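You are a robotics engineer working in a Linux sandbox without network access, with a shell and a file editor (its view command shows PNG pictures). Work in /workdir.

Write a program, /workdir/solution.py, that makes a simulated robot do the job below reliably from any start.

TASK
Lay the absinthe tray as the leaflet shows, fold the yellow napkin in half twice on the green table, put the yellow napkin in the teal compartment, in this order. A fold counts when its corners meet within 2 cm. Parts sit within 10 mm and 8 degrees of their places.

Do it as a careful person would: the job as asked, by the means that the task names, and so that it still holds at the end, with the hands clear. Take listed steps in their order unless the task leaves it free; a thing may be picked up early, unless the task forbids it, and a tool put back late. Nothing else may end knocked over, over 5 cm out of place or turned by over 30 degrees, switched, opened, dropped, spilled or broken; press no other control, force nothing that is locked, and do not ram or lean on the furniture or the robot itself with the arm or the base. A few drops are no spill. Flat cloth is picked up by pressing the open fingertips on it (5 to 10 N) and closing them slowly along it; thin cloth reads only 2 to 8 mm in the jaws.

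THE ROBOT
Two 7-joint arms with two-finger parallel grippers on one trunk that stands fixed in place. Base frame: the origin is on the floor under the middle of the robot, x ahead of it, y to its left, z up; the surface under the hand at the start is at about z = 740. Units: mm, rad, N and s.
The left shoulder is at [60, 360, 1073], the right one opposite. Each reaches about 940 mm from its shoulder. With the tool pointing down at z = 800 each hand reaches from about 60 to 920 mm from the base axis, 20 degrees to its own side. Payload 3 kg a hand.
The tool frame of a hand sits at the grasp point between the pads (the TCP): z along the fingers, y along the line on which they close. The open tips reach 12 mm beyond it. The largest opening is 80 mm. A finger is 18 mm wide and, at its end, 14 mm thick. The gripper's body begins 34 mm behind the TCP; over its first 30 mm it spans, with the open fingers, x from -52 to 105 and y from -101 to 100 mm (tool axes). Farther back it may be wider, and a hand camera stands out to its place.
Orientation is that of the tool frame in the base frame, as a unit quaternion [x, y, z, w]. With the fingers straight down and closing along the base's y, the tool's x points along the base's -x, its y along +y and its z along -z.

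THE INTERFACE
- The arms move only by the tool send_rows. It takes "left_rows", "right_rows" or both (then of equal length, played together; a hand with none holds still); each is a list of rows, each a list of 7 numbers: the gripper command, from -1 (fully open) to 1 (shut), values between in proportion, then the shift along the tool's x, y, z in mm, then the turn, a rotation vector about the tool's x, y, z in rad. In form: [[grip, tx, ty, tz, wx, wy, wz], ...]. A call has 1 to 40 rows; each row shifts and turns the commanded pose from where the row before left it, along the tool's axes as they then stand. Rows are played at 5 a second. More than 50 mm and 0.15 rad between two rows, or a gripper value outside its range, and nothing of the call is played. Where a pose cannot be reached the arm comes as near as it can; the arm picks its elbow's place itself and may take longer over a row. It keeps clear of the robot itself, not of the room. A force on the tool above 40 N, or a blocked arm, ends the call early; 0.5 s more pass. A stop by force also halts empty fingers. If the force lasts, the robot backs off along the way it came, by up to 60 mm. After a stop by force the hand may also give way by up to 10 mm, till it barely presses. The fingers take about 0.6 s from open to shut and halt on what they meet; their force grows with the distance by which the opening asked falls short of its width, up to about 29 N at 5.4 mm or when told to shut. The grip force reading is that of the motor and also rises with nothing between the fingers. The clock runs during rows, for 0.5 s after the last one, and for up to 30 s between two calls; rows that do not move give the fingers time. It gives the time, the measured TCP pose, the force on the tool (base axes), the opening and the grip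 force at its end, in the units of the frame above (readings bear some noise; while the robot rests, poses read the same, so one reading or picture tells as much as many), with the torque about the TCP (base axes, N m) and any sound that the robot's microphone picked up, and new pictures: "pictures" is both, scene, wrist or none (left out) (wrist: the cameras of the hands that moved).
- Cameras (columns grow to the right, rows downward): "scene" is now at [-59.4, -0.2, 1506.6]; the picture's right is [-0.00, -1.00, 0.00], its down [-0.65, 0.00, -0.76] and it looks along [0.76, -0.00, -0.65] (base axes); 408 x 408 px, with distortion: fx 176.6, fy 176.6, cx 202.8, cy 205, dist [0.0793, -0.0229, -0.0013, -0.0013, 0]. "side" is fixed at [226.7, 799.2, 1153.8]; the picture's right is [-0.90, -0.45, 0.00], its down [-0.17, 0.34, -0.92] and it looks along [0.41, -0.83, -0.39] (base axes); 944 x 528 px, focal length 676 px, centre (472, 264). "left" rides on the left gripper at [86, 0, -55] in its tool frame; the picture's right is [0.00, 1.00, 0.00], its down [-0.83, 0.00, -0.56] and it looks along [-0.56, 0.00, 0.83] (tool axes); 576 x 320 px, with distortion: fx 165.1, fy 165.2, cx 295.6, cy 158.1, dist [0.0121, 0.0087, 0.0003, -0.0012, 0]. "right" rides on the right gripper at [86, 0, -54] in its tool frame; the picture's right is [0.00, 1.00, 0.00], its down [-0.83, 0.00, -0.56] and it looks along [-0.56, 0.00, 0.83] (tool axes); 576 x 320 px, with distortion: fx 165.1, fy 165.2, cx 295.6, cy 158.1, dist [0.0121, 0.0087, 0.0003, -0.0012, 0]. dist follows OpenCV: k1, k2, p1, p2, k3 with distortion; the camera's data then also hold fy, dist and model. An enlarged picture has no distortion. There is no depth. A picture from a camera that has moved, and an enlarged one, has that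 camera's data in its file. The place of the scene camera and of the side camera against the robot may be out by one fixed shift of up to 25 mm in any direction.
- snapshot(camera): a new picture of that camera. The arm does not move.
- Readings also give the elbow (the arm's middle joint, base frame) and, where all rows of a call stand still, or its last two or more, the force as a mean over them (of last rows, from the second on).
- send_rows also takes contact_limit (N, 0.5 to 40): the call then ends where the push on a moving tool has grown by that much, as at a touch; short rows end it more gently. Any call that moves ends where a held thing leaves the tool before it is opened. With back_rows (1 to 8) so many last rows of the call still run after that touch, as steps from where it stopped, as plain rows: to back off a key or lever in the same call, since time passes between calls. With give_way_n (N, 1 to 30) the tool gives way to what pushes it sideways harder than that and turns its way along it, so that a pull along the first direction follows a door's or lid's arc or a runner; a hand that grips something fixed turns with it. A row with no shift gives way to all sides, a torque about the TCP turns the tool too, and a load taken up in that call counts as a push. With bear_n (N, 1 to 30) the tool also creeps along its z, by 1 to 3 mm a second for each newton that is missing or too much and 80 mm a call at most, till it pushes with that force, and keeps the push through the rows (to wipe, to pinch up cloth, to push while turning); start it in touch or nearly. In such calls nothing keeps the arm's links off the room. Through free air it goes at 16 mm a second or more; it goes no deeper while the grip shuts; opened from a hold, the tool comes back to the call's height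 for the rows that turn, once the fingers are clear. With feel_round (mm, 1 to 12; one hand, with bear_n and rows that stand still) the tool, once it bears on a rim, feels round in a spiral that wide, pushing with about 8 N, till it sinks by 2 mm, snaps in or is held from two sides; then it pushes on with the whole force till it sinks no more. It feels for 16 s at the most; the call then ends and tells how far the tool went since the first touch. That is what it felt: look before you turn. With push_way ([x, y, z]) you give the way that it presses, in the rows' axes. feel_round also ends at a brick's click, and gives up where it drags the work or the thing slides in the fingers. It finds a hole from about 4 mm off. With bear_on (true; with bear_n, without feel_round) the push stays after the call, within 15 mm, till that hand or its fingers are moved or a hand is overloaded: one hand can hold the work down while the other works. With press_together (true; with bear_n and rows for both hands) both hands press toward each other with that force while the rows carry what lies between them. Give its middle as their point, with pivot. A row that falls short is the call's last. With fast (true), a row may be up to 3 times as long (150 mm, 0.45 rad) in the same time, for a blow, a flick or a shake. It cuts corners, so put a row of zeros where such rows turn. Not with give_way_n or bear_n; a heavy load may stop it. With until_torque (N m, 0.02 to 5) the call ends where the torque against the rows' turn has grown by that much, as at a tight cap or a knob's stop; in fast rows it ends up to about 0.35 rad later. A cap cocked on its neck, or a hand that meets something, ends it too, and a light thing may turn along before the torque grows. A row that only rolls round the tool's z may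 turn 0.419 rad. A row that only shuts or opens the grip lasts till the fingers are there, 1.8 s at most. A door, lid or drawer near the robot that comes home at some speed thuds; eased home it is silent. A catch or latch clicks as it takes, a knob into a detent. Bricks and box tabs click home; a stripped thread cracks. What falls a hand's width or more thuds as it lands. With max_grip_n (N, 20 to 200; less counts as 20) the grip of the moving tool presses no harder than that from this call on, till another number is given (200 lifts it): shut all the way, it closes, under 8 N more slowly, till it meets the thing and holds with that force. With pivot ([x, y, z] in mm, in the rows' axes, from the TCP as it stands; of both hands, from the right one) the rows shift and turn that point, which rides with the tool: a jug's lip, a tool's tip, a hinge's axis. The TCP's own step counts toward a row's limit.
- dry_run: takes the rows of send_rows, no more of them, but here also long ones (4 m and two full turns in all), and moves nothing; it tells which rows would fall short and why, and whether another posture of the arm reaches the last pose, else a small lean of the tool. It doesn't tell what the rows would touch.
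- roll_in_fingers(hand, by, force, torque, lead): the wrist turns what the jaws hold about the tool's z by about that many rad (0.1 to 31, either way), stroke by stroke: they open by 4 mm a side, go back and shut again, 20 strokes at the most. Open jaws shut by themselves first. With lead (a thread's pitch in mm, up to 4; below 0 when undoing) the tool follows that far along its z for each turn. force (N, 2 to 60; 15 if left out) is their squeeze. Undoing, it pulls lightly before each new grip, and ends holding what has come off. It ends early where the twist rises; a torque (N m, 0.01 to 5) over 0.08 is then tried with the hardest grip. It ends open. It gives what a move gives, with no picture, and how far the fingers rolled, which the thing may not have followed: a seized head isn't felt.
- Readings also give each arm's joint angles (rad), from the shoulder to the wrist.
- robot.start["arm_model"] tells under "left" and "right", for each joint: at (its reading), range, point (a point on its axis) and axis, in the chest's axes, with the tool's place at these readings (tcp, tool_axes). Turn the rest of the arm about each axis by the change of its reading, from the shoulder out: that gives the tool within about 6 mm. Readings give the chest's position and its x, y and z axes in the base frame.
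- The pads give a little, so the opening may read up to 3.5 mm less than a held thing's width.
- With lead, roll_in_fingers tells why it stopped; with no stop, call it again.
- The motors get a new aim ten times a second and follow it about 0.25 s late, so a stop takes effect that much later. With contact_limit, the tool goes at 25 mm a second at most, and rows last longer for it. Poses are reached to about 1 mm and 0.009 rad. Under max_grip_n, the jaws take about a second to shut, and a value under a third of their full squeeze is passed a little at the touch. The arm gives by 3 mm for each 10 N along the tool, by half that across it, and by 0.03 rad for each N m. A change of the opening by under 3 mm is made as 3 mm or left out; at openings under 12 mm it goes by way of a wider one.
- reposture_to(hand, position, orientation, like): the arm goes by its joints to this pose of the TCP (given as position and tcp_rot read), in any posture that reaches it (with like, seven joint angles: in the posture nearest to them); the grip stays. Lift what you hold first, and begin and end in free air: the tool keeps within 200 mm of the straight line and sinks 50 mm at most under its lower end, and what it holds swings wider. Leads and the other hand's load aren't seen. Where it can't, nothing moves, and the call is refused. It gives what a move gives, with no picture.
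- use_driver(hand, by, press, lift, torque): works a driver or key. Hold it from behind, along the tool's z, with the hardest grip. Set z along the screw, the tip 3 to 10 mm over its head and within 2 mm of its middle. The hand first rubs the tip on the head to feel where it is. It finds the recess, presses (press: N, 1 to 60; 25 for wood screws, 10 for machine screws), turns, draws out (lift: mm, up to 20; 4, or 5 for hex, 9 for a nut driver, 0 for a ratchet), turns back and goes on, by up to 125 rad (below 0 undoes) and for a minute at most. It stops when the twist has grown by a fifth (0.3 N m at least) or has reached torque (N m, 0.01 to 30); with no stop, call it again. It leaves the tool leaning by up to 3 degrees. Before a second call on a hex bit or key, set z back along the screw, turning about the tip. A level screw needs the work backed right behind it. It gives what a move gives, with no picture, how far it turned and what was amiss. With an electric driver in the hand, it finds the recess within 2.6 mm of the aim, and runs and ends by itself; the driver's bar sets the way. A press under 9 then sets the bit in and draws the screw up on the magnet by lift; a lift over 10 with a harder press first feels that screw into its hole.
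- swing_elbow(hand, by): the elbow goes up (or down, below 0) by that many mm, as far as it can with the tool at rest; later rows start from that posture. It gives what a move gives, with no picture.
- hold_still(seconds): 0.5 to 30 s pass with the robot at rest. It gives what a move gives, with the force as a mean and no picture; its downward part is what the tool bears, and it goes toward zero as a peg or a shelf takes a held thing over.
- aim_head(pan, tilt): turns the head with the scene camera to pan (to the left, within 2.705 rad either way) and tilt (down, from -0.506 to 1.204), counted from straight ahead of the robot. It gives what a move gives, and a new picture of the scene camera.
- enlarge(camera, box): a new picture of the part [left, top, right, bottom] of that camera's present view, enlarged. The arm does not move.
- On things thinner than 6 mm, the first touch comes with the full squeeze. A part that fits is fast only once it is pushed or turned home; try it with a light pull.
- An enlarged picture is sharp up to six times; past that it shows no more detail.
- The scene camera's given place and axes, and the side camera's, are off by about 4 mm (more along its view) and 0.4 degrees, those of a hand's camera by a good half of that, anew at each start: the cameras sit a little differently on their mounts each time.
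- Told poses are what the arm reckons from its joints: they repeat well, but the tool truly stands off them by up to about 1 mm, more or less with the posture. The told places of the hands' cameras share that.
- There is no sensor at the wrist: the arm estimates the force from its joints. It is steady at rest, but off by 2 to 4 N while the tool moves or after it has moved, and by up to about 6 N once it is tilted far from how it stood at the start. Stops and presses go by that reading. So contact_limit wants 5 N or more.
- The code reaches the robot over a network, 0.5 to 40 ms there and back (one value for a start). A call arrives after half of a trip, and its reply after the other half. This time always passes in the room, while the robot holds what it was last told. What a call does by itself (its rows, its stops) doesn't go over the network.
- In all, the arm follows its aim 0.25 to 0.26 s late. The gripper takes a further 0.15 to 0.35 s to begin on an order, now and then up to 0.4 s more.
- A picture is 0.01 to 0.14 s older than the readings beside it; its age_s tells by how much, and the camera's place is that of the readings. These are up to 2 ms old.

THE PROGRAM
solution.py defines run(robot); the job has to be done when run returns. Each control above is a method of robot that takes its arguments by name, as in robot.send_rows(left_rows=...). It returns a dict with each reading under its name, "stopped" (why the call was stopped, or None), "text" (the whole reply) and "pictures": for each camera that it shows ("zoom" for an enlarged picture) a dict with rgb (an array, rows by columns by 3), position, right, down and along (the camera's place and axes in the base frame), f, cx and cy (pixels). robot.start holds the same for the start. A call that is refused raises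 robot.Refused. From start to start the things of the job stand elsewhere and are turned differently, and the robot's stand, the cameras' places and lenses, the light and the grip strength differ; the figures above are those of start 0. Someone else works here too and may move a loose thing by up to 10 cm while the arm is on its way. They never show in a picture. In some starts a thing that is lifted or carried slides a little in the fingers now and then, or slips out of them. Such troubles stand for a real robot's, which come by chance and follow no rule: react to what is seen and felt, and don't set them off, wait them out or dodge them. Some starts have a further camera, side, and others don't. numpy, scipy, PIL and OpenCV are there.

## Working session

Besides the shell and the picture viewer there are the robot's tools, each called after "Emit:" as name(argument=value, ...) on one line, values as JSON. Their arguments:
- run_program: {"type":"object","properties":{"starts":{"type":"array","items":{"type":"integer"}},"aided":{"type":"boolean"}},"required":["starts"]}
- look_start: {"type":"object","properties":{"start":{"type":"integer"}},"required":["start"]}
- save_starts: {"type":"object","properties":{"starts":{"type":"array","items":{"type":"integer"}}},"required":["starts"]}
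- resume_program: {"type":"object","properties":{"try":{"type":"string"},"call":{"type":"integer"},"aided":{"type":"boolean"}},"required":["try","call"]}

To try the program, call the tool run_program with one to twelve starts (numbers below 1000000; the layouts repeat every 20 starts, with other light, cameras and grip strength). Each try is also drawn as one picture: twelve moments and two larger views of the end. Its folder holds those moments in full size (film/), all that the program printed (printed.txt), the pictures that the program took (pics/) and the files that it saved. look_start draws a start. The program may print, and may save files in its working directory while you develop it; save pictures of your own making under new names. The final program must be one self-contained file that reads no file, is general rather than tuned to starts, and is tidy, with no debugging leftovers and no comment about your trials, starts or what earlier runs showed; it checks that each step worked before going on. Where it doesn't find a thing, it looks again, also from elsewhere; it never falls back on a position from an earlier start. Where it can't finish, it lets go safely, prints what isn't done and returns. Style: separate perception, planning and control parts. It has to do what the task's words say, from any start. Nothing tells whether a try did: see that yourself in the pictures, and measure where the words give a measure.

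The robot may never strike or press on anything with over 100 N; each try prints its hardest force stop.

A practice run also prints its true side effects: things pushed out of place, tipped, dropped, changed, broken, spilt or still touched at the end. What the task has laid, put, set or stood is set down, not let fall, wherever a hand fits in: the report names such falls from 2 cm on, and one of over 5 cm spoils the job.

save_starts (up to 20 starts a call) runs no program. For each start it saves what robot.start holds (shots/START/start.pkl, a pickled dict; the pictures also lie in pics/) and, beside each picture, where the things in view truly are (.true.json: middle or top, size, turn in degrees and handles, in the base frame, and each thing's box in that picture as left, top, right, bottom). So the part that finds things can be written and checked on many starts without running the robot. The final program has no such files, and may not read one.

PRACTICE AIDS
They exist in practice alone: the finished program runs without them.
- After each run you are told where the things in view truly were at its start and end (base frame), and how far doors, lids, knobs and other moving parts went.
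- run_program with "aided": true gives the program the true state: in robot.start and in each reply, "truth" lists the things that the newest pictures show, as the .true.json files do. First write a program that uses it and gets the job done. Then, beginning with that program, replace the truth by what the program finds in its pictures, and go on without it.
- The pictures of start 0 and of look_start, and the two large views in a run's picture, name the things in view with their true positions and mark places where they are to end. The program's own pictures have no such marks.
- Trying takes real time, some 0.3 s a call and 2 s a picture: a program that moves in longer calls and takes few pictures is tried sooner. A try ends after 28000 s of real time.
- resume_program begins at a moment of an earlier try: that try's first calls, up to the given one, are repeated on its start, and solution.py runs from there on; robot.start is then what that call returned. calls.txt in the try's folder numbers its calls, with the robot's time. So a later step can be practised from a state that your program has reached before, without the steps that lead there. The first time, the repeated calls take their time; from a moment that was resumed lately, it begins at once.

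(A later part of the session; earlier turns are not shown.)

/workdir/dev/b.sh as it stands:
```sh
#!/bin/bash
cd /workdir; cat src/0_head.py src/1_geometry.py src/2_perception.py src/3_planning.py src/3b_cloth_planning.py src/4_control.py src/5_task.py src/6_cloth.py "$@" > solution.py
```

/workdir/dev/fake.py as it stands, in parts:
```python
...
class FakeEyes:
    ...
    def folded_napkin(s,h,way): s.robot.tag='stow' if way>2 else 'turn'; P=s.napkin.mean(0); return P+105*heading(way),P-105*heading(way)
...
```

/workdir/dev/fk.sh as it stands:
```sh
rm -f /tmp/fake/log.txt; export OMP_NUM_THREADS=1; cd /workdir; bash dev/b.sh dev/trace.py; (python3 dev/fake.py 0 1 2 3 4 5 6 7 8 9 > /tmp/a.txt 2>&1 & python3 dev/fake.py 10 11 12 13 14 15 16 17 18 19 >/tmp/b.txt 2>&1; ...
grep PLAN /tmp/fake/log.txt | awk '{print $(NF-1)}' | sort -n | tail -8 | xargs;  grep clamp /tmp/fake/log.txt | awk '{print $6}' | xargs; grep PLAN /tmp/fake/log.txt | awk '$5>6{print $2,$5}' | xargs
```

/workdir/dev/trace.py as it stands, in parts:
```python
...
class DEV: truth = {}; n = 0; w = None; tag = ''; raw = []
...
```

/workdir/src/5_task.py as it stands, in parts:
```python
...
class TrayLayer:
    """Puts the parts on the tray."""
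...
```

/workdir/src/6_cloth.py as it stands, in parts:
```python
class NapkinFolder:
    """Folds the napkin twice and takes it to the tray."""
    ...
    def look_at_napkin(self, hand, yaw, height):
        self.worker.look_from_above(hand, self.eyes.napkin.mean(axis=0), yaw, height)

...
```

```bash
cd /workdir && cp old/src_fo1/3_planning.py old/src_fo1/4_control.py src/ && cat > dev/z.py <<'EOF'

# ---- cloth-only harness with real perception
def skip_tray(stow=True):
    TrayLayer.lay_next = lambda self: True; DEV.skip = ['cube']
    if not stow:
        def stow_(self):
            self.look_at_napkin('left', 0, 300); self.eyes.folded_napkin('left', self.loose_way); return True
        NapkinFolder.stow = stow_
EOF
cat > dev/z5.py <<'EOF'
def setup():
    skip_tray()
EOF
bash dev/fk.sh; bash dev/b.sh dev/trace.py dev/snap.py dev/z.py dev/z5.py
```

```text
0 calls 149 rows 1737 rep 19 dev 7 fold1:0.35(r4) fold2:0.38(r4) stow:0.38(r4) j1/3/5 max [1.16 0.72 2.05] 6s
1 calls 163 rows 1848 rep 22 dev 5 fold2:0.31(r4) stow:0.34(r4) j1/3/5 max [1.39 0.79 1.98] 9s
2 calls 123 rows 1558 rep 17 dev 7 saucer:0.37(r6) glass:0.38(l7) spoon:0.39(l7) j1/3/5 max [1.76 1.46 1.97] 6s
3 calls 137 rows 1703 rep 26 dev 6 carafe:0.37(r4) saucer:0.29(r6) spoon:0.28(l7) fold1:0.35(r4) fold2:0.38(r4) stow:0.38(r4) j1/3/5 max [2.02 1.44 2.05] 10s
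4 calls 164 rows 1894 rep 14 dev 6 cube:0.37(r2) stow:0.39(r4) j1/3/5 max [1.33 0.68 2.06] 10s
5 calls 136 rows 1635 rep 16 dev 6  j1/3/5 max [1.39 0.84 1.98] 5s
   SHORT fold2 left [ 1.33  0.87 -1.02  2.09 -1.94 -0.58  1.11] [484.17 118.75 799.8 ]
Looking again: the left hand fell short
   SHORT fold2 left [ 1.39  0.81 -1.1   2.07 -2.09 -0.58  1.23] [494.76 123.75 841.33]
   SHORT fold2 left [ 1.41  0.79 -1.16  2.11 -2.13 -0.58  1.32] [498.33 153.47 853.6 ]
   big reposture fold2 left [ 1.45  0.76 -1.22  2.09 -2.23 -0.58  1.39] [ 380.  540. 1050.]
6 calls 160 rows 1998 rep 24 dev 291 fold2:0.00(l6) j1/3/5 max [1.6  1.33 2.23] 12s
7 calls 131 rows 1592 rep 19 dev 8 carafe:0.38(r4) fold1:0.38(r4) fold2:0.37(l4) stow:0.40(r4) j1/3/5 max [1.23 0.92 2.28] 5s
   SHORT fold2 left [ 1.38  0.93 -1.03  1.97 -2.   -0.58  1.28] [484.17  78.75 799.8 ]
Looking again: the left hand fell short
   SHORT fold2 left [ 1.43  0.88 -1.09  1.96 -2.12 -0.58  1.38] [506.75  85.48 841.33]
   SHORT fold2 left [ 1.45  0.85 -1.14  2.01 -2.16 -0.58  1.44] [511.19 113.01 852.85]
   big reposture fold2 left [ 1.48  0.82 -1.19  1.99 -2.24 -0.58  1.51] [ 380.  540. 1050.]
8 calls 185 rows 2194 rep 20 dev 311 fold2:0.00(l6) j1/3/5 max [1.61 1.19 2.24] 9s
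9 calls 145 rows 1723 rep 12 dev 5 fold1:0.36(r4) fold2:0.38(r4) stow:0.39(r4) j1/3/5 max [1.17 0.89 1.98] 9s
10 calls 136 rows 1648 rep 29 dev 8 fold1:0.32(r4) fold2:0.29(r4) stow:0.33(r4) j1/3/5 max [1.51 1.6  2.03] 5s
11 calls 164 rows 1954 rep 14 dev 6 cube:0.36(r2) j1/3/5 max [1.13 0.6  2.04] 9s
12 calls 122 rows 1553 rep 32 dev 6 carafe:0.33(r4) spoon:0.36(r2) cube:0.39(r4) fold1:0.35(r4) fold2:0.35(r4) stow:0.26(r7) j1/3/5 max [1.26 1.31 1.97] 7s
13 calls 152 rows 1796 rep 26 dev 5 carafe:0.36(r4) saucer:0.23(r6) spoon:0.38(l7) fold1:0.36(r4) fold2:0.39(r4) stow:0.38(r4) j1/3/5 max [1.88 1.43 1.99] 10s
14 calls 136 rows 1684 rep 22 dev 5 carafe:0.34(r6) saucer:0.39(r7) j1/3/5 max [1.56 1.16 1.97] 6s
   SHORT fold2 left [ 1.38  0.94 -1.03  1.97 -2.   -0.58  1.28] [484.17  78.75 799.8 ]
Looking again: the left hand fell short
   SHORT fold2 left [ 1.43  0.88 -1.1   1.96 -2.12 -0.58  1.38] [507.12  85.63 841.33]
   SHORT fold2 left [ 1.45  0.86 -1.15  2.01 -2.15 -0.58  1.44] [511.49 113.16 852.86]
   big reposture fold2 left [ 1.48  0.82 -1.19  1.99 -2.24 -0.58  1.51] [ 380.  540. 1050.]
15 calls 170 rows 2062 rep 18 dev 311 cube:0.36(r2) fold2:0.00(l6) j1/3/5 max [1.48 1.19 2.24] 9s
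16 calls 122 rows 1453 rep 20 dev 7 fold1:0.35(r4) fold2:0.35(r4) j1/3/5 max [1.34 1.1  1.97] 5s
17 calls 143 rows 1682 rep 21 dev 7  j1/3/5 max [1.35 0.85 2.33] 7s
18 calls 149 rows 1766 rep 24 dev 7 spoon:0.39(r4) fold2:0.31(r4) stow:0.34(r4) j1/3/5 max [1.31 0.84 1.99] 9s
19 calls 143 rows 1698 rep 16 dev 5  j1/3/5 max [1.37 0.79 1.97] 5s
2.6 2.6 2.7 3.0 3.8 4.1 4.3 4.6
lean 27 lean 27 lean lean 27 27 lean 27 lean 27 lean lean 27 27 lean 27 lean 27 lean lean 27 lean 27 lean 27 lean lean 27 lean 27 lean 27 lean 27 lean lean 27 lean 27 lean 27
saucer 6.1 cube 17.7 spoon 9.4 spoon 6.1 carafe 9.7 cube 12.1 cube 10.0 cube 7.8 cube 7.9 saucer 6.1
```

Emit:
run_program(starts=[641,644,645,659,728,661], aided=true)

```text
start 641: the program ran to its end; ended at 219 s after 103 calls; force stops 0; side effects: none; picture: runs/078_start641/film.png
truly, at the start (base frame, mm): walnut serving tray middle [505.0, -369.0, 751.0], turned -168.0 degrees; corked water carafe middle [699.0, 450.0, 794.0], turned -124.0 degrees; green-rimmed saucer middle [469.0, 252.0, 749.0], turned -116.0 degrees; absinthe glass middle [608.0, 263.0, 803.0], turned -152.0 degrees; slotted spoon middle [464.0, 412.0, 760.0], turned 166.0 degrees; sugar cube middle [714.0, 240.0, 748.0], turned 143.0 degrees; yellow napkin middle [516.0, 4.0, 740.0], its own corners [[353.0, 154.0, 741.0], [366.0, -148.0, 741.0], [670.0, -141.0, 741.0], [656.0, 162.0, 741.0]], 100% lying open; green table top [670.0, 0.0, 740.0], turned -90.0 degrees; teal compartment top [491.0, -305.0, 746.0], turned -168.0 degrees; leaflet middle [811.0, -128.0, 873.0], turned -93.0 degrees; spoon rest middle [482.0, 408.0, 749.0], turned -104.0 degrees
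truly, at the end (base frame, mm): walnut serving tray middle [505.0, -369.0, 751.0], turned -168.0 degrees; corked water carafe middle [699.0, 450.0, 794.0], turned -124.0 degrees; green-rimmed saucer middle [469.0, 252.0, 749.0], turned -116.0 degrees; absinthe glass middle [608.0, 263.0, 803.0], turned -152.0 degrees; slotted spoon middle [464.0, 412.0, 760.0], turned 166.0 degrees; sugar cube middle [714.0, 240.0, 748.0], turned 143.0 degrees; yellow napkin middle [495.0, -299.0, 749.0], its own corners [[408.0, -248.0, 747.0], [411.0, -256.0, 748.0], [416.0, -263.0, 763.0], [419.0, -252.0, 747.0]], 27% lying open; green table top [670.0, 0.0, 740.0], turned -90.0 degrees; teal compartment top [491.0, -305.0, 746.0], turned -168.0 degrees; leaflet middle [811.0, -128.0, 873.0], turned -93.0 degrees; spoon rest middle [482.0, 408.0, 749.0], turned -104.0 degrees

start 644: the program ran to its end; ended at 215 s after 106 calls; force stops 0; side effects: none; picture: runs/078_start644/film.png
truly, at the start (base frame, mm): walnut serving tray middle [656.0, -367.0, 751.0], turned -104.0 degrees; corked water carafe middle [804.0, 340.0, 794.0], turned -155.0 degrees; green-rimmed saucer middle [481.0, 226.0, 749.0], turned 16.0 degrees; absinthe glass middle [694.0, 286.0, 803.0], turned -21.0 degrees; slotted spoon middle [551.0, 387.0, 760.0], turned 178.0 degrees; sugar cube middle [593.0, 308.0, 748.0], turned 170.0 degrees; yellow napkin middle [616.0, 4.0, 740.0], its own corners [[453.0, 154.0, 741.0], [466.0, -148.0, 741.0], [770.0, -141.0, 741.0], [756.0, 162.0, 741.0]], 100% lying open; green table top [770.0, 0.0, 740.0], turned -90.0 degrees; teal compartment top [591.0, -351.0, 746.0], turned -104.0 degrees; spoon rest middle [570.0, 386.0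, 749.0], turned -92.0 degrees; leaflet middle [883.0, 65.0, 873.0], turned -88.0 degrees
truly, at the end (base frame, mm): walnut serving tray middle [656.0, -367.0, 751.0], turned -104.0 degrees; corked water carafe middle [804.0, 340.0, 794.0], turned -155.0 degrees; green-rimmed saucer middle [481.0, 226.0, 749.0], turned 16.0 degrees; absinthe glass middle [694.0, 286.0, 803.0], turned -21.0 degrees; slotted spoon middle [551.0, 387.0, 760.0], turned 178.0 degrees; sugar cube middle [593.0, 308.0, 748.0], turned 170.0 degrees; yellow napkin middle [579.0, -362.0, 749.0], its own corners [[538.0, -269.0, 747.0], [537.0, -279.0, 749.0], [537.0, -284.0, 761.0], [546.0, -279.0, 747.0]], 27% lying open; green table top [770.0, 0.0, 740.0], turned -90.0 degrees; teal compartment top [591.0, -351.0, 746.0], turned -104.0 degrees; spoon rest middle [570.0, 386.0, 749.0], turned -92.0 degrees

start 645: the program ran to its end; ended at 270 s after 126 calls; force stops 0; side effects: none; picture: runs/078_start645/film.png
truly, at the start (base frame, mm): walnut serving tray middle [605.0, -377.0, 751.0], turned -17.0 degrees; corked water carafe middle [696.0, 284.0, 794.0], turned -79.0 degrees; green-rimmed saucer middle [504.0, 263.0, 749.0], turned -80.0 degrees; absinthe glass middle [518.0, 469.0, 803.0], turned -133.0 degrees; slotted spoon middle [601.0, 375.0, 760.0], turned 180.0 degrees; sugar cube middle [718.0, 182.0, 748.0], turned 168.0 degrees; yellow napkin middle [650.0, 3.0, 740.0], its own corners [[483.0, 149.0, 741.0], [504.0, -153.0, 741.0], [808.0, -137.0, 741.0], [786.0, 165.0, 741.0]], 100% lying open; green table top [770.0, 0.0, 740.0], turned -90.0 degrees; teal compartment top [586.0, -440.0, 746.0], turned -17.0 degrees; spoon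 rest middle [620.0, 375.0, 749.0], turned -90.0 degrees; leaflet middle [938.0, -11.0, 873.0], turned -84.0 degrees
truly, at the end (base frame, mm): walnut serving tray middle [605.0, -377.0, 751.0], turned -17.0 degrees; corked water carafe middle [696.0, 284.0, 794.0], turned -79.0 degrees; green-rimmed saucer middle [504.0, 263.0, 749.0], turned -80.0 degrees; absinthe glass middle [518.0, 469.0, 803.0], turned -133.0 degrees; slotted spoon middle [601.0, 375.0, 760.0], turned 180.0 degrees; sugar cube middle [718.0, 182.0, 748.0], turned 168.0 degrees; yellow napkin middle [587.0, -442.0, 750.0], its own corners [[540.0, -351.0, 748.0], [532.0, -367.0, 748.0], [534.0, -372.0, 762.0], [545.0, -365.0, 747.0]], 28% lying open; green table top [770.0, 0.0, 740.0], turned -90.0 degrees; teal compartment top [586.0, -440.0, 746.0], turned -17.0 degrees; spoon rest middle [620.0, 375.0, 749.0], turned -90.0 degrees

start 659: the program ran to its end; ended at 220 s after 104 calls; force stops 0; side effects: none; picture: runs/078_start659/film.png
truly, at the start (base frame, mm): walnut serving tray middle [637.0, -380.0, 751.0], turned -22.0 degrees; corked water carafe middle [810.0, 212.0, 794.0], turned 175.0 degrees; green-rimmed saucer middle [526.0, 243.0, 749.0], turned -25.0 degrees; absinthe glass middle [634.0, 485.0, 803.0], turned 75.0 degrees; slotted spoon middle [543.0, 376.0, 760.0], turned 177.0 degrees; sugar cube middle [776.0, 413.0, 748.0], turned 60.0 degrees; yellow napkin middle [616.0, 4.0, 740.0], its own corners [[453.0, 154.0, 741.0], [466.0, -148.0, 741.0], [770.0, -140.0, 741.0], [756.0, 162.0, 741.0]], 100% lying open; green table top [770.0, 0.0, 740.0], turned -90.0 degrees; teal compartment top [612.0, -442.0, 746.0], turned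 -22.0 degrees; spoon rest middle [562.0, 375.0, 749.0], turned -93.0 degrees
truly, at the end (base frame, mm): walnut serving tray middle [637.0, -380.0, 751.0], turned -22.0 degrees; corked water carafe middle [810.0, 212.0, 794.0], turned 175.0 degrees; green-rimmed saucer middle [526.0, 243.0, 749.0], turned -25.0 degrees; absinthe glass middle [634.0, 485.0, 803.0], turned 75.0 degrees; slotted spoon middle [543.0, 376.0, 760.0], turned 177.0 degrees; sugar cube middle [776.0, 413.0, 748.0], turned 60.0 degrees; yellow napkin middle [597.0, -449.0, 750.0], its own corners [[578.0, -351.0, 748.0], [576.0, -358.0, 749.0], [575.0, -367.0, 765.0], [580.0, -358.0, 747.0]], 27% lying open; green table top [770.0, 0.0, 740.0], turned -90.0 degrees; teal compartment top [612.0, -442.0, 746.0], turned -22.0 degrees; spoon rest middle [562.0, 375.0, 749.0], turned -93.0 degrees

start 728: the program ran to its end; ended at 292 s after 133 calls; force stops 0; side effects: none; picture: runs/078_start728/film.png
truly, at the start (base frame, mm): walnut serving tray middle [672.0, -430.0, 751.0], turned -85.0 degrees; corked water carafe middle [768.0, 220.0, 794.0], turned 40.0 degrees; green-rimmed saucer middle [542.0, 170.0, 749.0], turned -91.0 degrees; absinthe glass middle [613.0, 420.0, 803.0], turned -74.0 degrees; slotted spoon middle [651.0, 325.0, 760.0], turned 180.0 degrees; sugar cube middle [566.0, 251.0, 748.0], turned 2.0 degrees; yellow napkin middle [650.0, -15.0, 740.0], its own corners [[490.0, 137.0, 741.0], [499.0, -164.0, 741.0], [802.0, -160.0, 741.0], [790.0, 142.0, 741.0]], 100% lying open; green table top [820.0, -50.0, 740.0], turned -90.0 degrees; teal compartment top [606.0, -435.0, 746.0], turned -85.0 degrees; spoon rest middle [670.0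, 325.0, 749.0], turned -90.0 degrees
truly, at the end (base frame, mm): walnut serving tray middle [672.0, -430.0, 751.0], turned -85.0 degrees; corked water carafe middle [768.0, 220.0, 794.0], turned 40.0 degrees; green-rimmed saucer middle [542.0, 170.0, 749.0], turned -91.0 degrees; absinthe glass middle [613.0, 420.0, 803.0], turned -74.0 degrees; slotted spoon middle [651.0, 325.0, 760.0], turned 180.0 degrees; sugar cube middle [566.0, 251.0, 748.0], turned 2.0 degrees; yellow napkin middle [575.0, 71.0, 744.0], its own corners [[476.0, 103.0, 742.0], [478.0, 93.0, 743.0], [483.0, 88.0, 744.0], [485.0, 96.0, 741.0]], 27% lying open; green table top [820.0, -50.0, 740.0], turned -90.0 degrees; teal compartment top [606.0, -435.0, 746.0], turned -85.0 degrees; spoon rest middle [670.0, 325.0, 749.0], turned -90.0 degrees; leaflet middle [1043.0, -94.0, 873.0], turned -92.0 degrees
Not done: putting the napkin in the teal compartment (given up after 6 tries)

start 661: the program ran to its end; ended at 225 s after 104 calls; force stops 0; side effects: none; picture: runs/078_start661/film.png
truly, at the start (base frame, mm): walnut serving tray middle [505.0, -369.0, 751.0], turned -168.0 degrees; corked water carafe middle [699.0, 450.0, 794.0], turned -124.0 degrees; green-rimmed saucer middle [469.0, 252.0, 749.0], turned -116.0 degrees; absinthe glass middle [608.0, 263.0, 803.0], turned -152.0 degrees; slotted spoon middle [464.0, 412.0, 760.0], turned 166.0 degrees; sugar cube middle [714.0, 240.0, 748.0], turned 143.0 degrees; yellow napkin middle [516.0, 4.0, 740.0], its own corners [[353.0, 154.0, 741.0], [366.0, -148.0, 741.0], [670.0, -141.0, 741.0], [656.0, 162.0, 741.0]], 100% lying open; green table top [670.0, 0.0, 740.0], turned -90.0 degrees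; teal compartment top [491.0, -305.0, 746.0], turned -168.0 degrees; spoon rest middle [482.0, 408.0, 749.0], turned -104.0 degrees; leaflet middle [811.0, -128.0, 873.0], turned -93.0 degrees
truly, at the end (base frame, mm): walnut serving tray middle [505.0, -369.0, 751.0], turned -168.0 degrees; corked water carafe middle [699.0, 450.0, 794.0], turned -124.0 degrees; green-rimmed saucer middle [469.0, 252.0, 749.0], turned -116.0 degrees; absinthe glass middle [608.0, 263.0, 803.0], turned -152.0 degrees; slotted spoon middle [464.0, 412.0, 760.0], turned 166.0 degrees; sugar cube middle [714.0, 240.0, 748.0], turned 143.0 degrees; yellow napkin middle [485.0, -318.0, 749.0], its own corners [[410.0, -252.0, 748.0], [414.0, -263.0, 749.0], [413.0, -263.0, 758.0], [415.0, -258.0, 747.0]], 26% lying open; green table top [670.0, 0.0, 740.0], turned -90.0 degrees; teal compartment top [491.0, -305.0, 746.0], turned -168.0 degrees; leaflet middle [811.0, -128.0, 873.0], turned -93.0 degrees; spoon rest middle [482.0, 408.0, 749.0], turned -104.0 degrees
```

```bash
cd /workdir; for r in runs/078*; do echo $r; grep -vE "  rec|sides|edge err|hanging" $r/log.txt | sed 's/ #[0-9]*$//; s/NAP //; s/ F \[.*//' | cut -c1-200 | tr '\n' '|'; echo; done
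```

```text
runs/078_start641
LANE F 322.39 [448.4,-80.] later 2.3 cpu 0.6|pinch 2.10 2.10|strip 0.50 y -24 [[0,1],[-8,-7],[-307,-8],[-303,-5]] hang 26|  STOP left None [1.4,-0.2,4.1] [312.,36.4,761.7,-1.6,0.,-0.5] [0.9,0.4,0.,2.5,-1.8,0.4,1.1] []|clamp True 3.00 2.40 lean 27|  STOP left None [0.3,1.3,-6.5] [309.8,37.5,768.1,-1.6,-0.,-0.5] [0.9,0.4,0.,2.6,-1.7,0.4,1.] []|  STOP right None [-1.2,-0.1,-4.2] [310.4,-83.1,770.6,1.6,-0.,0.5] [0.1,0.4,0.7,2.7,-1.9,0.6,1.] []|B [-4.,3.6] -1.4 [[0,1],[-4,-8]]|  STOP left None [1.,-1.3,5.2] [512.3,48.3,765.,-1.6,0.,0.2] [0.2,0.7,0.4,2.1,-0.2,0.7,-0.9] []|  STOP left None [-1.1,1.7,-6.7] [511.6,50.1,819.7,-1.6,0.,0.2] [0.1,0.5,0.5,2.1,-0.2,0.7,-0.9] []|  STOP right None [-0.1,-0.1,-4.2] [510.1,-74.4,820.,1.6,-0.,-0.2] [-0.3,0.7,0.9,2.1,-0.6,0.8,-0.6] []|  REFUSED reposture right [510.4,-74.8,939.2,1.6,-0.,-0.2]|folded S 12.5 [[-1,5],[8,-1],[-4,-4],[-4,0]] way -138 B [[13,-3],[7,-12],[4,0],[8,0]]|folded S 13.2 [[-1,5],[9,0],[-4,-4],[-4,-1]] way -4 B |tips S 13.2 [[-1,5],[9,0],[-4,-4],[-4,-1]] seen 3.5 n 2 x-F 105|tips S 12.8 [[-1,5],[9,-1],[-4,-4],[-4,0]] seen 9.5 n 4 x-F -19|tips S 14.0 [[-1,5],[9,-1],[-4,-4],[-4,0]] seen 0.7 n 2 x-F -37|over S 14.0 [[-1,6],[9,-1],[-4,-4],[-3,-1]] hang 37 y 72|clamp True 6.00 lean 27|diagonal 4.0 off -1.4|end S 23.3 [[-3,8],[6,1],[0,-9],[-3,0]] True centre [-4.8,-4.5,3.] t 219.10|lies centre [-0.2,-6.6,3.] corners [92.3,0.7,5.2] way 147|
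runs/078_start644
LANE F 419.51 [545.5,-100.] later 2.4 cpu 0.7|  STOP left None [-1.1,0.,-3.9] [600.6,137.4,779.,-1.5,0.,-0.] [0.2,0.6,0.2,2.1,-0.3,0.5,-1.] []|  STOP right None [-1.5,-1.,-4.6] [612.1,-123.5,778.3,1.6,0.,-0.] [0.4,0.6,0.,2.,-0.,0.5,-1.2] []|pinch 2.00 2.00|strip 0.50 y -44 [[1,1],[-7,-7],[-307,-7],[-301,-4]] hang 28|clamp True 2.00 2.20 lean 27|  STOP left None [0.,1.1,-4.5] [410.2,19.8,769.9,-1.6,0.,-0.5] [1.5,0.6,-0.8,2.4,-1.4,-0.1,0.7] []|  STOP right None [-0.4,-1.1,-5.3] [410.1,-101.8,769.6,1.6,-0.,0.5] [0.7,0.4,-0.1,2.5,-2.,0.2,1.] []|B [-4.5,10.2] 0.1 [[2,0],[-3,-9]]|  STOP left None [0.6,-0.7,4.3] [578.,34.2,764.1,-1.6,0.,0.2] [0.1,0.8,0.5,1.8,-0.3,0.8,-0.8] []|  STOP left None [-0.4,0.8,-4.8] [577.8,34.9,819.7,-1.6,0.,0.2] [0.,0.7,0.6,1.8,-0.3,0.9,-0.8] []|  STOP right None [-1.4,-0.4,-5.] [578.9,-88.,819.,1.6,-0.,-0.2] [0.,0.6,0.5,1.9,-0.3,0.8,-1.] []|  REFUSED reposture right [579.9,-87.8,939.9,1.6,-0.,-0.2]|folded S 10.9 [[-2,5],[7,-1],[-3,-4],[-3,-1]] way -137 B [[13,-2],[7,-11],[4,-1],[7,-1]]|folded S 12.2 [[-2,6],[8,0],[-3,-5],[-3,-1]] way -5 B |tips S 12.2 [[-2,6],[8,0],[-3,-5],[-3,-1]] seen 0.2 n 2 x-F 59|tips S 12.4 [[-2,5],[8,0],[-4,-4],[-2,-1]] seen 1.3 n 2 x-F -21|tips S 13.2 [[-2,6],[8,-1],[-4,-5],[-3,-1]] seen 2.6 n 2 x-F -44|tips S 12.7 [[-1,5],[8,-1],[-4,-4],[-3,-1]] seen 0.2 n 2 x-F -52|over S 11.8 [[-2,6],[8,0],[-3,-4],[-2,-1]] hang 27 y 106|clamp True 3.00 lean 27|diagonal -13.5 off -2.2|  STOP right None [1.7,-1.,-5.8] [560.7,105.4,1003.4,1.6,0.,-0.] [0.6,0.5,0.1,1.6,-0.1,1.1,-0.8] []|end S 20.5 [[-4,8],[7,1],[0,-7],[-2,-2]] True centre [13.8,-9.9,3.] t 215.30|lies centre [-2.7,16.8,3.] corners [89.8,7.2,5.] way 121|
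runs/078_start645
LANE F 430.00 [556.,-100.] later 1.7 cpu 0.6|  STOP left None [-1.2,0.3,-4.5] [630.1,134.1,778.9,-1.5,0.,0.] [0.2,0.7,0.2,1.9,-0.2,0.5,-1.] []|  STOP right None [-1.2,-0.6,-3.9] [650.6,-123.5,779.8,1.6,0.,0.] [0.3,0.7,0.1,1.9,-0.1,0.6,-1.2] []|pinch 2.40 2.00|strip 0.49 y -45 [[1,0],[-11,-4],[-307,-13],[-302,-10]] hang 19|clamp True 2.00 3.10 lean 27|B [13.9,-3.] -6.3 [[0,1],[-10,-5]]|  REFUSED reposture right [636.,-96.2,939.5,1.5,-0.,-0.2]|folded S 17.6 [[2,11],[7,-1],[-4,-6],[-5,-4]] way -144 B [[11,-4],[0,-8],[-5,2],[-3,3]]|folded S 18.0 [[2,11],[6,-1],[-4,-6],[-5,-4]] way -4 B |tips S 18.0 [[2,11],[6,-1],[-4,-6],[-5,-4]] seen 17.1 n 3 x-F 128|tips S 17.3 [[2,10],[7,-1],[-4,-6],[-5,-4]] seen 18.4 n 3 x-F -2|over S 17.3 [[2,10],[7,-1],[-4,-6],[-5,-4]] hang -7 y 5|folded S 17.3 [[2,10],[7,-1],[-4,-6],[-5,-4]] way 24 B |folded S 17.3 [[2,11],[7,-1],[-4,-6],[-5,-4]] way 3 B |tips S 17.3 [[2,11],[7,-1],[-4,-6],[-5,-4]] seen 16.6 n 3 x-F -20|tips S 18.3 [[2,11],[7,-1],[-4,-6],[-6,-4]] seen 16.7 n 3 x-F -25|tips S 18.5 [[2,11],[7,-1],[-4,-6],[-5,-3]] seen 17.4 n 3 x-F -30|over S 18.5 [[2,11],[7,-1],[-4,-6],[-5,-3]] hang 33 y -10|clamp True 5.10 lean 27|diagonal 8.1 off -8.6|end S 25.9 [[-1,13],[7,0],[-2,-9],[-5,-4]] True centre [1.8,-1.4,4.] t 269.60|lies centre [-2.3,-0.3,4.] corners [89.9,6.5,5.2] way 118|
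runs/078_start659
LANE F 419.95 [546.,-80.] later 1.2 cpu 0.6|  STOP right None [-1.6,-0.9,-4.2] [612.,-122.6,778.9,1.6,0.,-0.] [0.3,0.6,0.1,2.,-0.1,0.5,-1.1] []|pinch 2.00 2.00|strip 0.49 y -26 [[1,3],[-8,-3],[-306,-6],[-302,-3]] hang 28|clamp True 2.40 2.40 lean 27|  STOP left None [-1.,0.6,-4.8] [409.2,37.3,769.6,-1.6,-0.,-0.5] [0.9,0.5,-0.2,2.4,-1.7,0.2,0.8] []|B [-4.,0.6] -2.0 [[1,0],[-4,-7]]|  STOP left None [-1.1,0.7,-4.6] [637.,44.1,819.5,-1.6,0.,0.2] [-0.,0.9,0.6,1.6,-0.5,1.,-0.9] []|  REFUSED reposture right [634.2,-81.1,940.5,1.5,0.,-0.2]|folded S 9.3 [[-2,4],[5,-1],[-1,-3],[-2,-1]] way -139 B [[11,-2],[5,-9],[4,-3],[6,-2]]|folded S 9.1 [[-2,4],[5,-1],[-2,-3],[-2,0]] way -5 B |tips S 9.1 [[-2,4],[5,-1],[-2,-3],[-2,0]] seen 0.5 n 2 x-F 119|tips S 10.0 [[-3,4],[6,-2],[-1,-3],[-2,0]] seen 0.3 n 2 x-F -24|tips S 9.1 [[-2,5],[5,-1],[-2,-3],[-2,0]] seen 0.3 n 2 x-F -50|over S 9.1 [[-2,4],[5,-1],[-2,-4],[-1,0]] hang 30 y 115|clamp True 5.80 lean 27|diagonal -10.3 off -2.3|end S 23.5 [[-3,7],[2,2],[3,-8],[-1,0]] True centre [-11.2,-13.,4.] t 220.10|lies centre [-1.2,17.1,4.] corners [89.8,-0.1,6.2] way 113|
runs/078_start661
LANE F 320.92 [446.9,-80.] later 2.4 cpu 0.6|  STOP left None [-0.9,0.2,-3.9] [499.3,136.9,779.7,-1.5,0.,-0.] [0.4,0.4,0.1,2.4,-0.1,0.3,-1.] []|pinch 2.10 2.30|strip 0.49 y -25 [[0,1],[-10,-5],[-307,-8],[-303,-5]] hang 28|clamp True 3.90 2.60 lean 27|B [-5.2,4.4] -0.6 [[2,1],[-4,-7]]|  STOP left None [-0.5,0.8,-4.] [506.8,49.1,820.,-1.6,0.,0.2] [0.1,0.5,0.5,2.1,-0.2,0.7,-0.9] []|  REFUSED reposture right [507.3,-77.5,938.7,1.6,-0.,-0.2]|folded S 10.7 [[-2,5],[6,-1],[-3,-4],[-2,0]] way -139 B [[13,-2],[6,-10],[4,-1],[8,-2]]|folded S 10.5 [[-2,5],[7,-1],[-3,-4],[-2,0]] way -4 B |tips S 10.5 [[-2,5],[7,-1],[-3,-4],[-2,0]] seen 0.2 n 2 x-F 79|tips S 10.8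 [[-1,5],[7,-1],[-3,-4],[-2,0]] seen 0.0 n 2 x-F -29|tips S 10.3 [[-2,5],[6,-1],[-3,-4],[-1,0]] seen 1.3 n 2 x-F -53|tips S 12.0 [[-2,5],[7,-1],[-4,-4],[-2,0]] seen 1.6 n 2 x-F -60|over S 10.3 [[-2,5],[7,-1],[-3,-4],[-2,0]] hang 26 y 129|clamp True 4.90 lean 27|diagonal -14.4 off -2.6|end S 15.2 [[-2,7],[2,1],[0,-4],[1,-4]] True centre [9.,12.,3.] t 225.00|lies centre [-2.1,14.8,3.] corners [90.4,4.5,4.5] way 147|
runs/078_start728
LANE F 472.09 [598.1,-80.] later 14.6 cpu 0.6|  STOP left None [-1.,0.5,-5.5] [634.5,113.1,777.6,-1.5,-0.,0.] [0.3,0.7,0.1,1.9,-0.1,0.6,-1.1] []|pinch 2.00 2.20|strip 0.50 y -26 [[0,0],[-12,-7],[-308,-8],[-303,-3]] hang 22|clamp True 2.40 2.90 lean 27|  STOP right None [-1.5,-0.6,-7.1] [458.1,-84.4,767.8,1.6,0.,0.5] [0.9,0.5,-0.4,2.3,-1.9,0.1,0.9] []|B [9.3,-8.6] -4.1 [[2,-1],[-8,-7]]|  STOP right None [1.3,0.9,5.9] [618.9,-85.9,765.7,1.5,-0.,-0.2] [0.1,0.8,0.3,1.7,-0.2,0.8,-1.] []|  STOP right None [-2.3,-2.9,-9.4] [617.1,-88.4,818.5,1.5,-0.,-0.2] [0.1,0.7,0.4,1.8,-0.2,0.9,-1.] []|  REFUSED reposture right [617.4,-88.3,939.1,1.5,-0.,-0.2]|folded S 12.2 [[-1,7],[6,-3],[-1,-3],[-4,0]] way -136 B [[5,1],[-5,-6],[-5,1],[-2,4]]|folded S 12.4 [[-1,7],[6,-4],[-1,-3],[-4,0]] way -3 B |tips S 12.4 [[-1,7],[6,-4],[-1,-3],[-4,0]] seen 2.3 n 2 x-F 58|tips S 12.2 [[0,7],[5,-4],[-1,-3],[-3,0]] seen 5.8 n 2 x-F 12|over S 12.7 [[-1,8],[5,-2],[-1,-5],[-3,-1]] hang -9 y 99|folded S 12.7 [[-1,8],[5,-2],[-1,-5],[-3,-1]] way -15 B |tips S 12.7 [[-1,8],[5,-2],[-1,-5],[-3,-1]] seen 4.0 n 2 x-F 10|tips S 12.8 [[0,8],[4,-3],[-1,-5],[-3,0]] seen 6.8 n 2 x-F 5|over S 14.1 [[0,8],[5,-3],[-1,-6],[-3,0]] hang -5 y 107|folded S 14.1 [[0,8],[5,-3],[-1,-6],[-3,0]] way -21 B |folded S 15.8 [[0,9],[4,-2],[-1,-7],[-3,-1]] way -17 B |tips S 15.8 [[0,9],[4,-2],[-1,-7],[-3,-1]] seen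 1.6 n 2 x-F 12|tips S 14.7 [[1,9],[5,-2],[-2,-6],[-4,-1]] seen 5.7 n 2 x-F 8|over S 15.4 [[-1,9],[4,-2],[-1,-6],[-3,0]] hang -5 y 107|folded S 15.4 [[-1,9],[4,-2],[-1,-6],[-3,0]] way -21 B |PRINT Not done: putting the napkin in the teal compartment (given up after 6 tries)|
```

```bash
cd /workdir && cat dev/pk.py; ls runs/078_start728/v | tr '\n' ' '; ls runs/078_start661/v | tr '\n' ' '; python3 dev/pk.py 3 520 'runs/078*/v/*_end.pkl'; cp /tmp/m.png /tmp/m1.png
```

```text
import pickle,glob,cv2,numpy as np
def load(f):
    d=pickle.load(open(f,'rb')); d['pic']['rgb']=cv2.imdecode(d['pic']['rgb'],1); d['file']=f; return d
def sheet(ims,cols=3,w=None,out='/tmp/m.png',labels=None):
    ims=[np.ascontiguousarray(i if i.ndim==3 else np.dstack([i]*3)).astype('u1') for i in ims]
    if w: ims=[cv2.resize(i,(w,int(i.shape[0]*w/i.shape[1])),interpolation=cv2.INTER_AREA if w<i.shape[1] else cv2.INTER_CUBIC) for i in ims]
    H=max(i.shape[0] for i in ims); W=max(i.shape[1] for i in ims); rows=-(-len(ims)//cols); S=np.zeros((H*rows,W*cols,3),'u1')
    for k,i in enumerate(ims):
        if labels: i=i.copy(); cv2.putText(i,str(labels[k]),(3,13),0,.42,(255,0,255),1)
        S[k//cols*H:k//cols*H+i.shape[0],k%cols*W:k%cols*W+i.shape[1]]=i
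    cv2.imwrite(out,S[...,::-1])
if __name__=='__main__':
    import sys
    fs=[f for p in sys.argv[3:] for f in sorted(glob.glob(p))]
    sheet([load(f)['pic']['rgb'] for f in fs],int(sys.argv[1]),int(sys.argv[2]),labels=[f.split('start')[-1].replace('/v/',' ')[:-4] for f in fs])
000_survey.pkl 001_survey.pkl 002_survey.pkl 003_survey.pkl 004_survey.pkl 005_survey.pkl 006_survey.pkl 007_survey.pkl 008_lying.pkl 009_edge.pkl 010_side.pkl 011_side.pkl 012_lying.pkl 013_corner.pkl 014_corner.pkl 015_edge.pkl 016_corner.pkl 017_corner.pkl 018_lying.pkl 019_lying.pkl 020_tips.pkl 021_tips.pkl 022_edge.pkl 023_corner.pkl 024_lying.pkl 025_tips.pkl 026_tips.pkl 027_edge.pkl 028_corner.pkl 029_lying.pkl 030_lying.pkl 031_tips.pkl 032_tips.pkl 033_edge.pkl 034_corner.pkl 035_lying.pkl 000_survey.pkl 001_survey.pkl 002_survey.pkl 003_survey.pkl 004_survey.pkl 005_survey.pkl 006_survey.pkl 007_survey.pkl 008_lying.pkl 009_edge.pkl 010_side.pkl 011_side.pkl 012_lying.pkl 013_corner.pkl 014_corner.pkl 015_edge.pkl 016_corner.pkl 017_corner.pkl 018_lying.pkl 019_lying.pkl 020_tips.pkl 021_tips.pkl 022_tips.pkl 023_tips.pkl 024_edge.pkl 025_corner.pkl 026_hang.pkl 027_hang.pkl 028_end.pkl 
```

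View /tmp/m1.png

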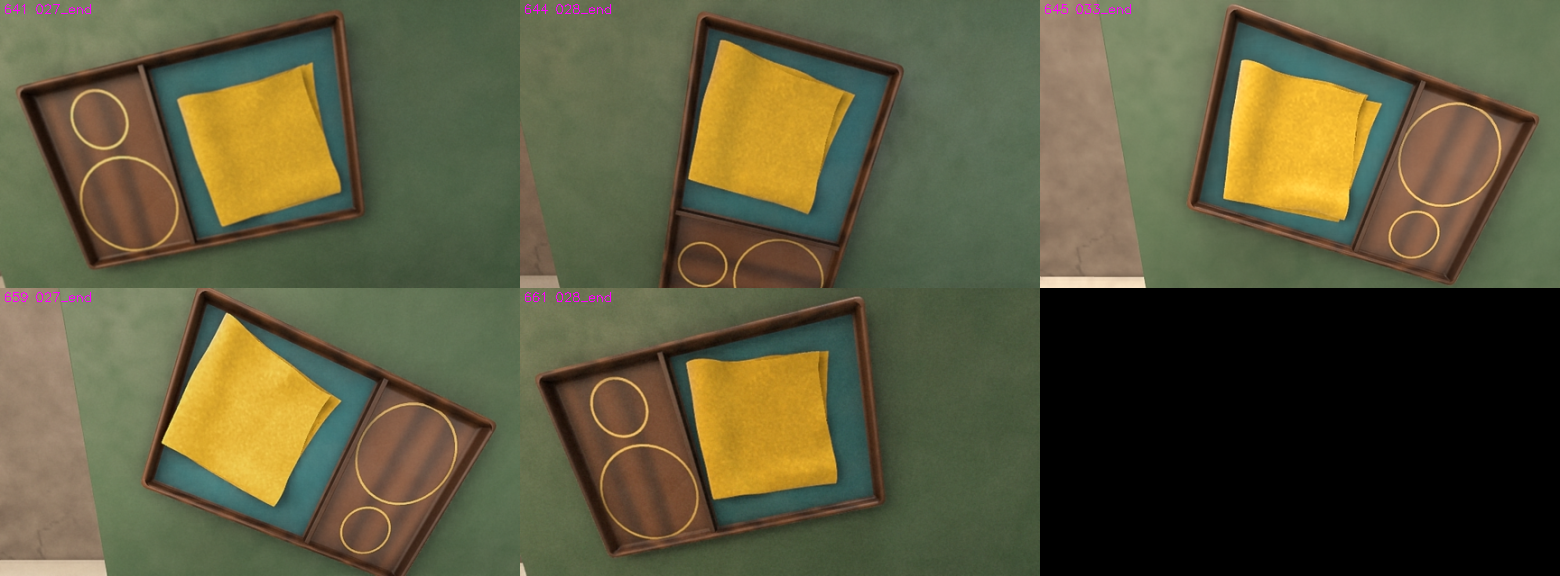

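```bash
cd /workdir && python3 dev/pk.py 4 390 'runs/078_start728/v/01[89]*' 'runs/078_start728/v/02[0134569]*' 'runs/078_start661/v/019*' 'runs/078_start661/v/02[01235]*'; ls runs/078_start659/film
```

```text
00_0s.png
01_24s.png
02_49s.png
03_65s.png
04_79s.png
05_90s.png
06_112s.png
07_126s.png
08_144s.png
09_161s.png
10_202s.png
11_220s.png
```

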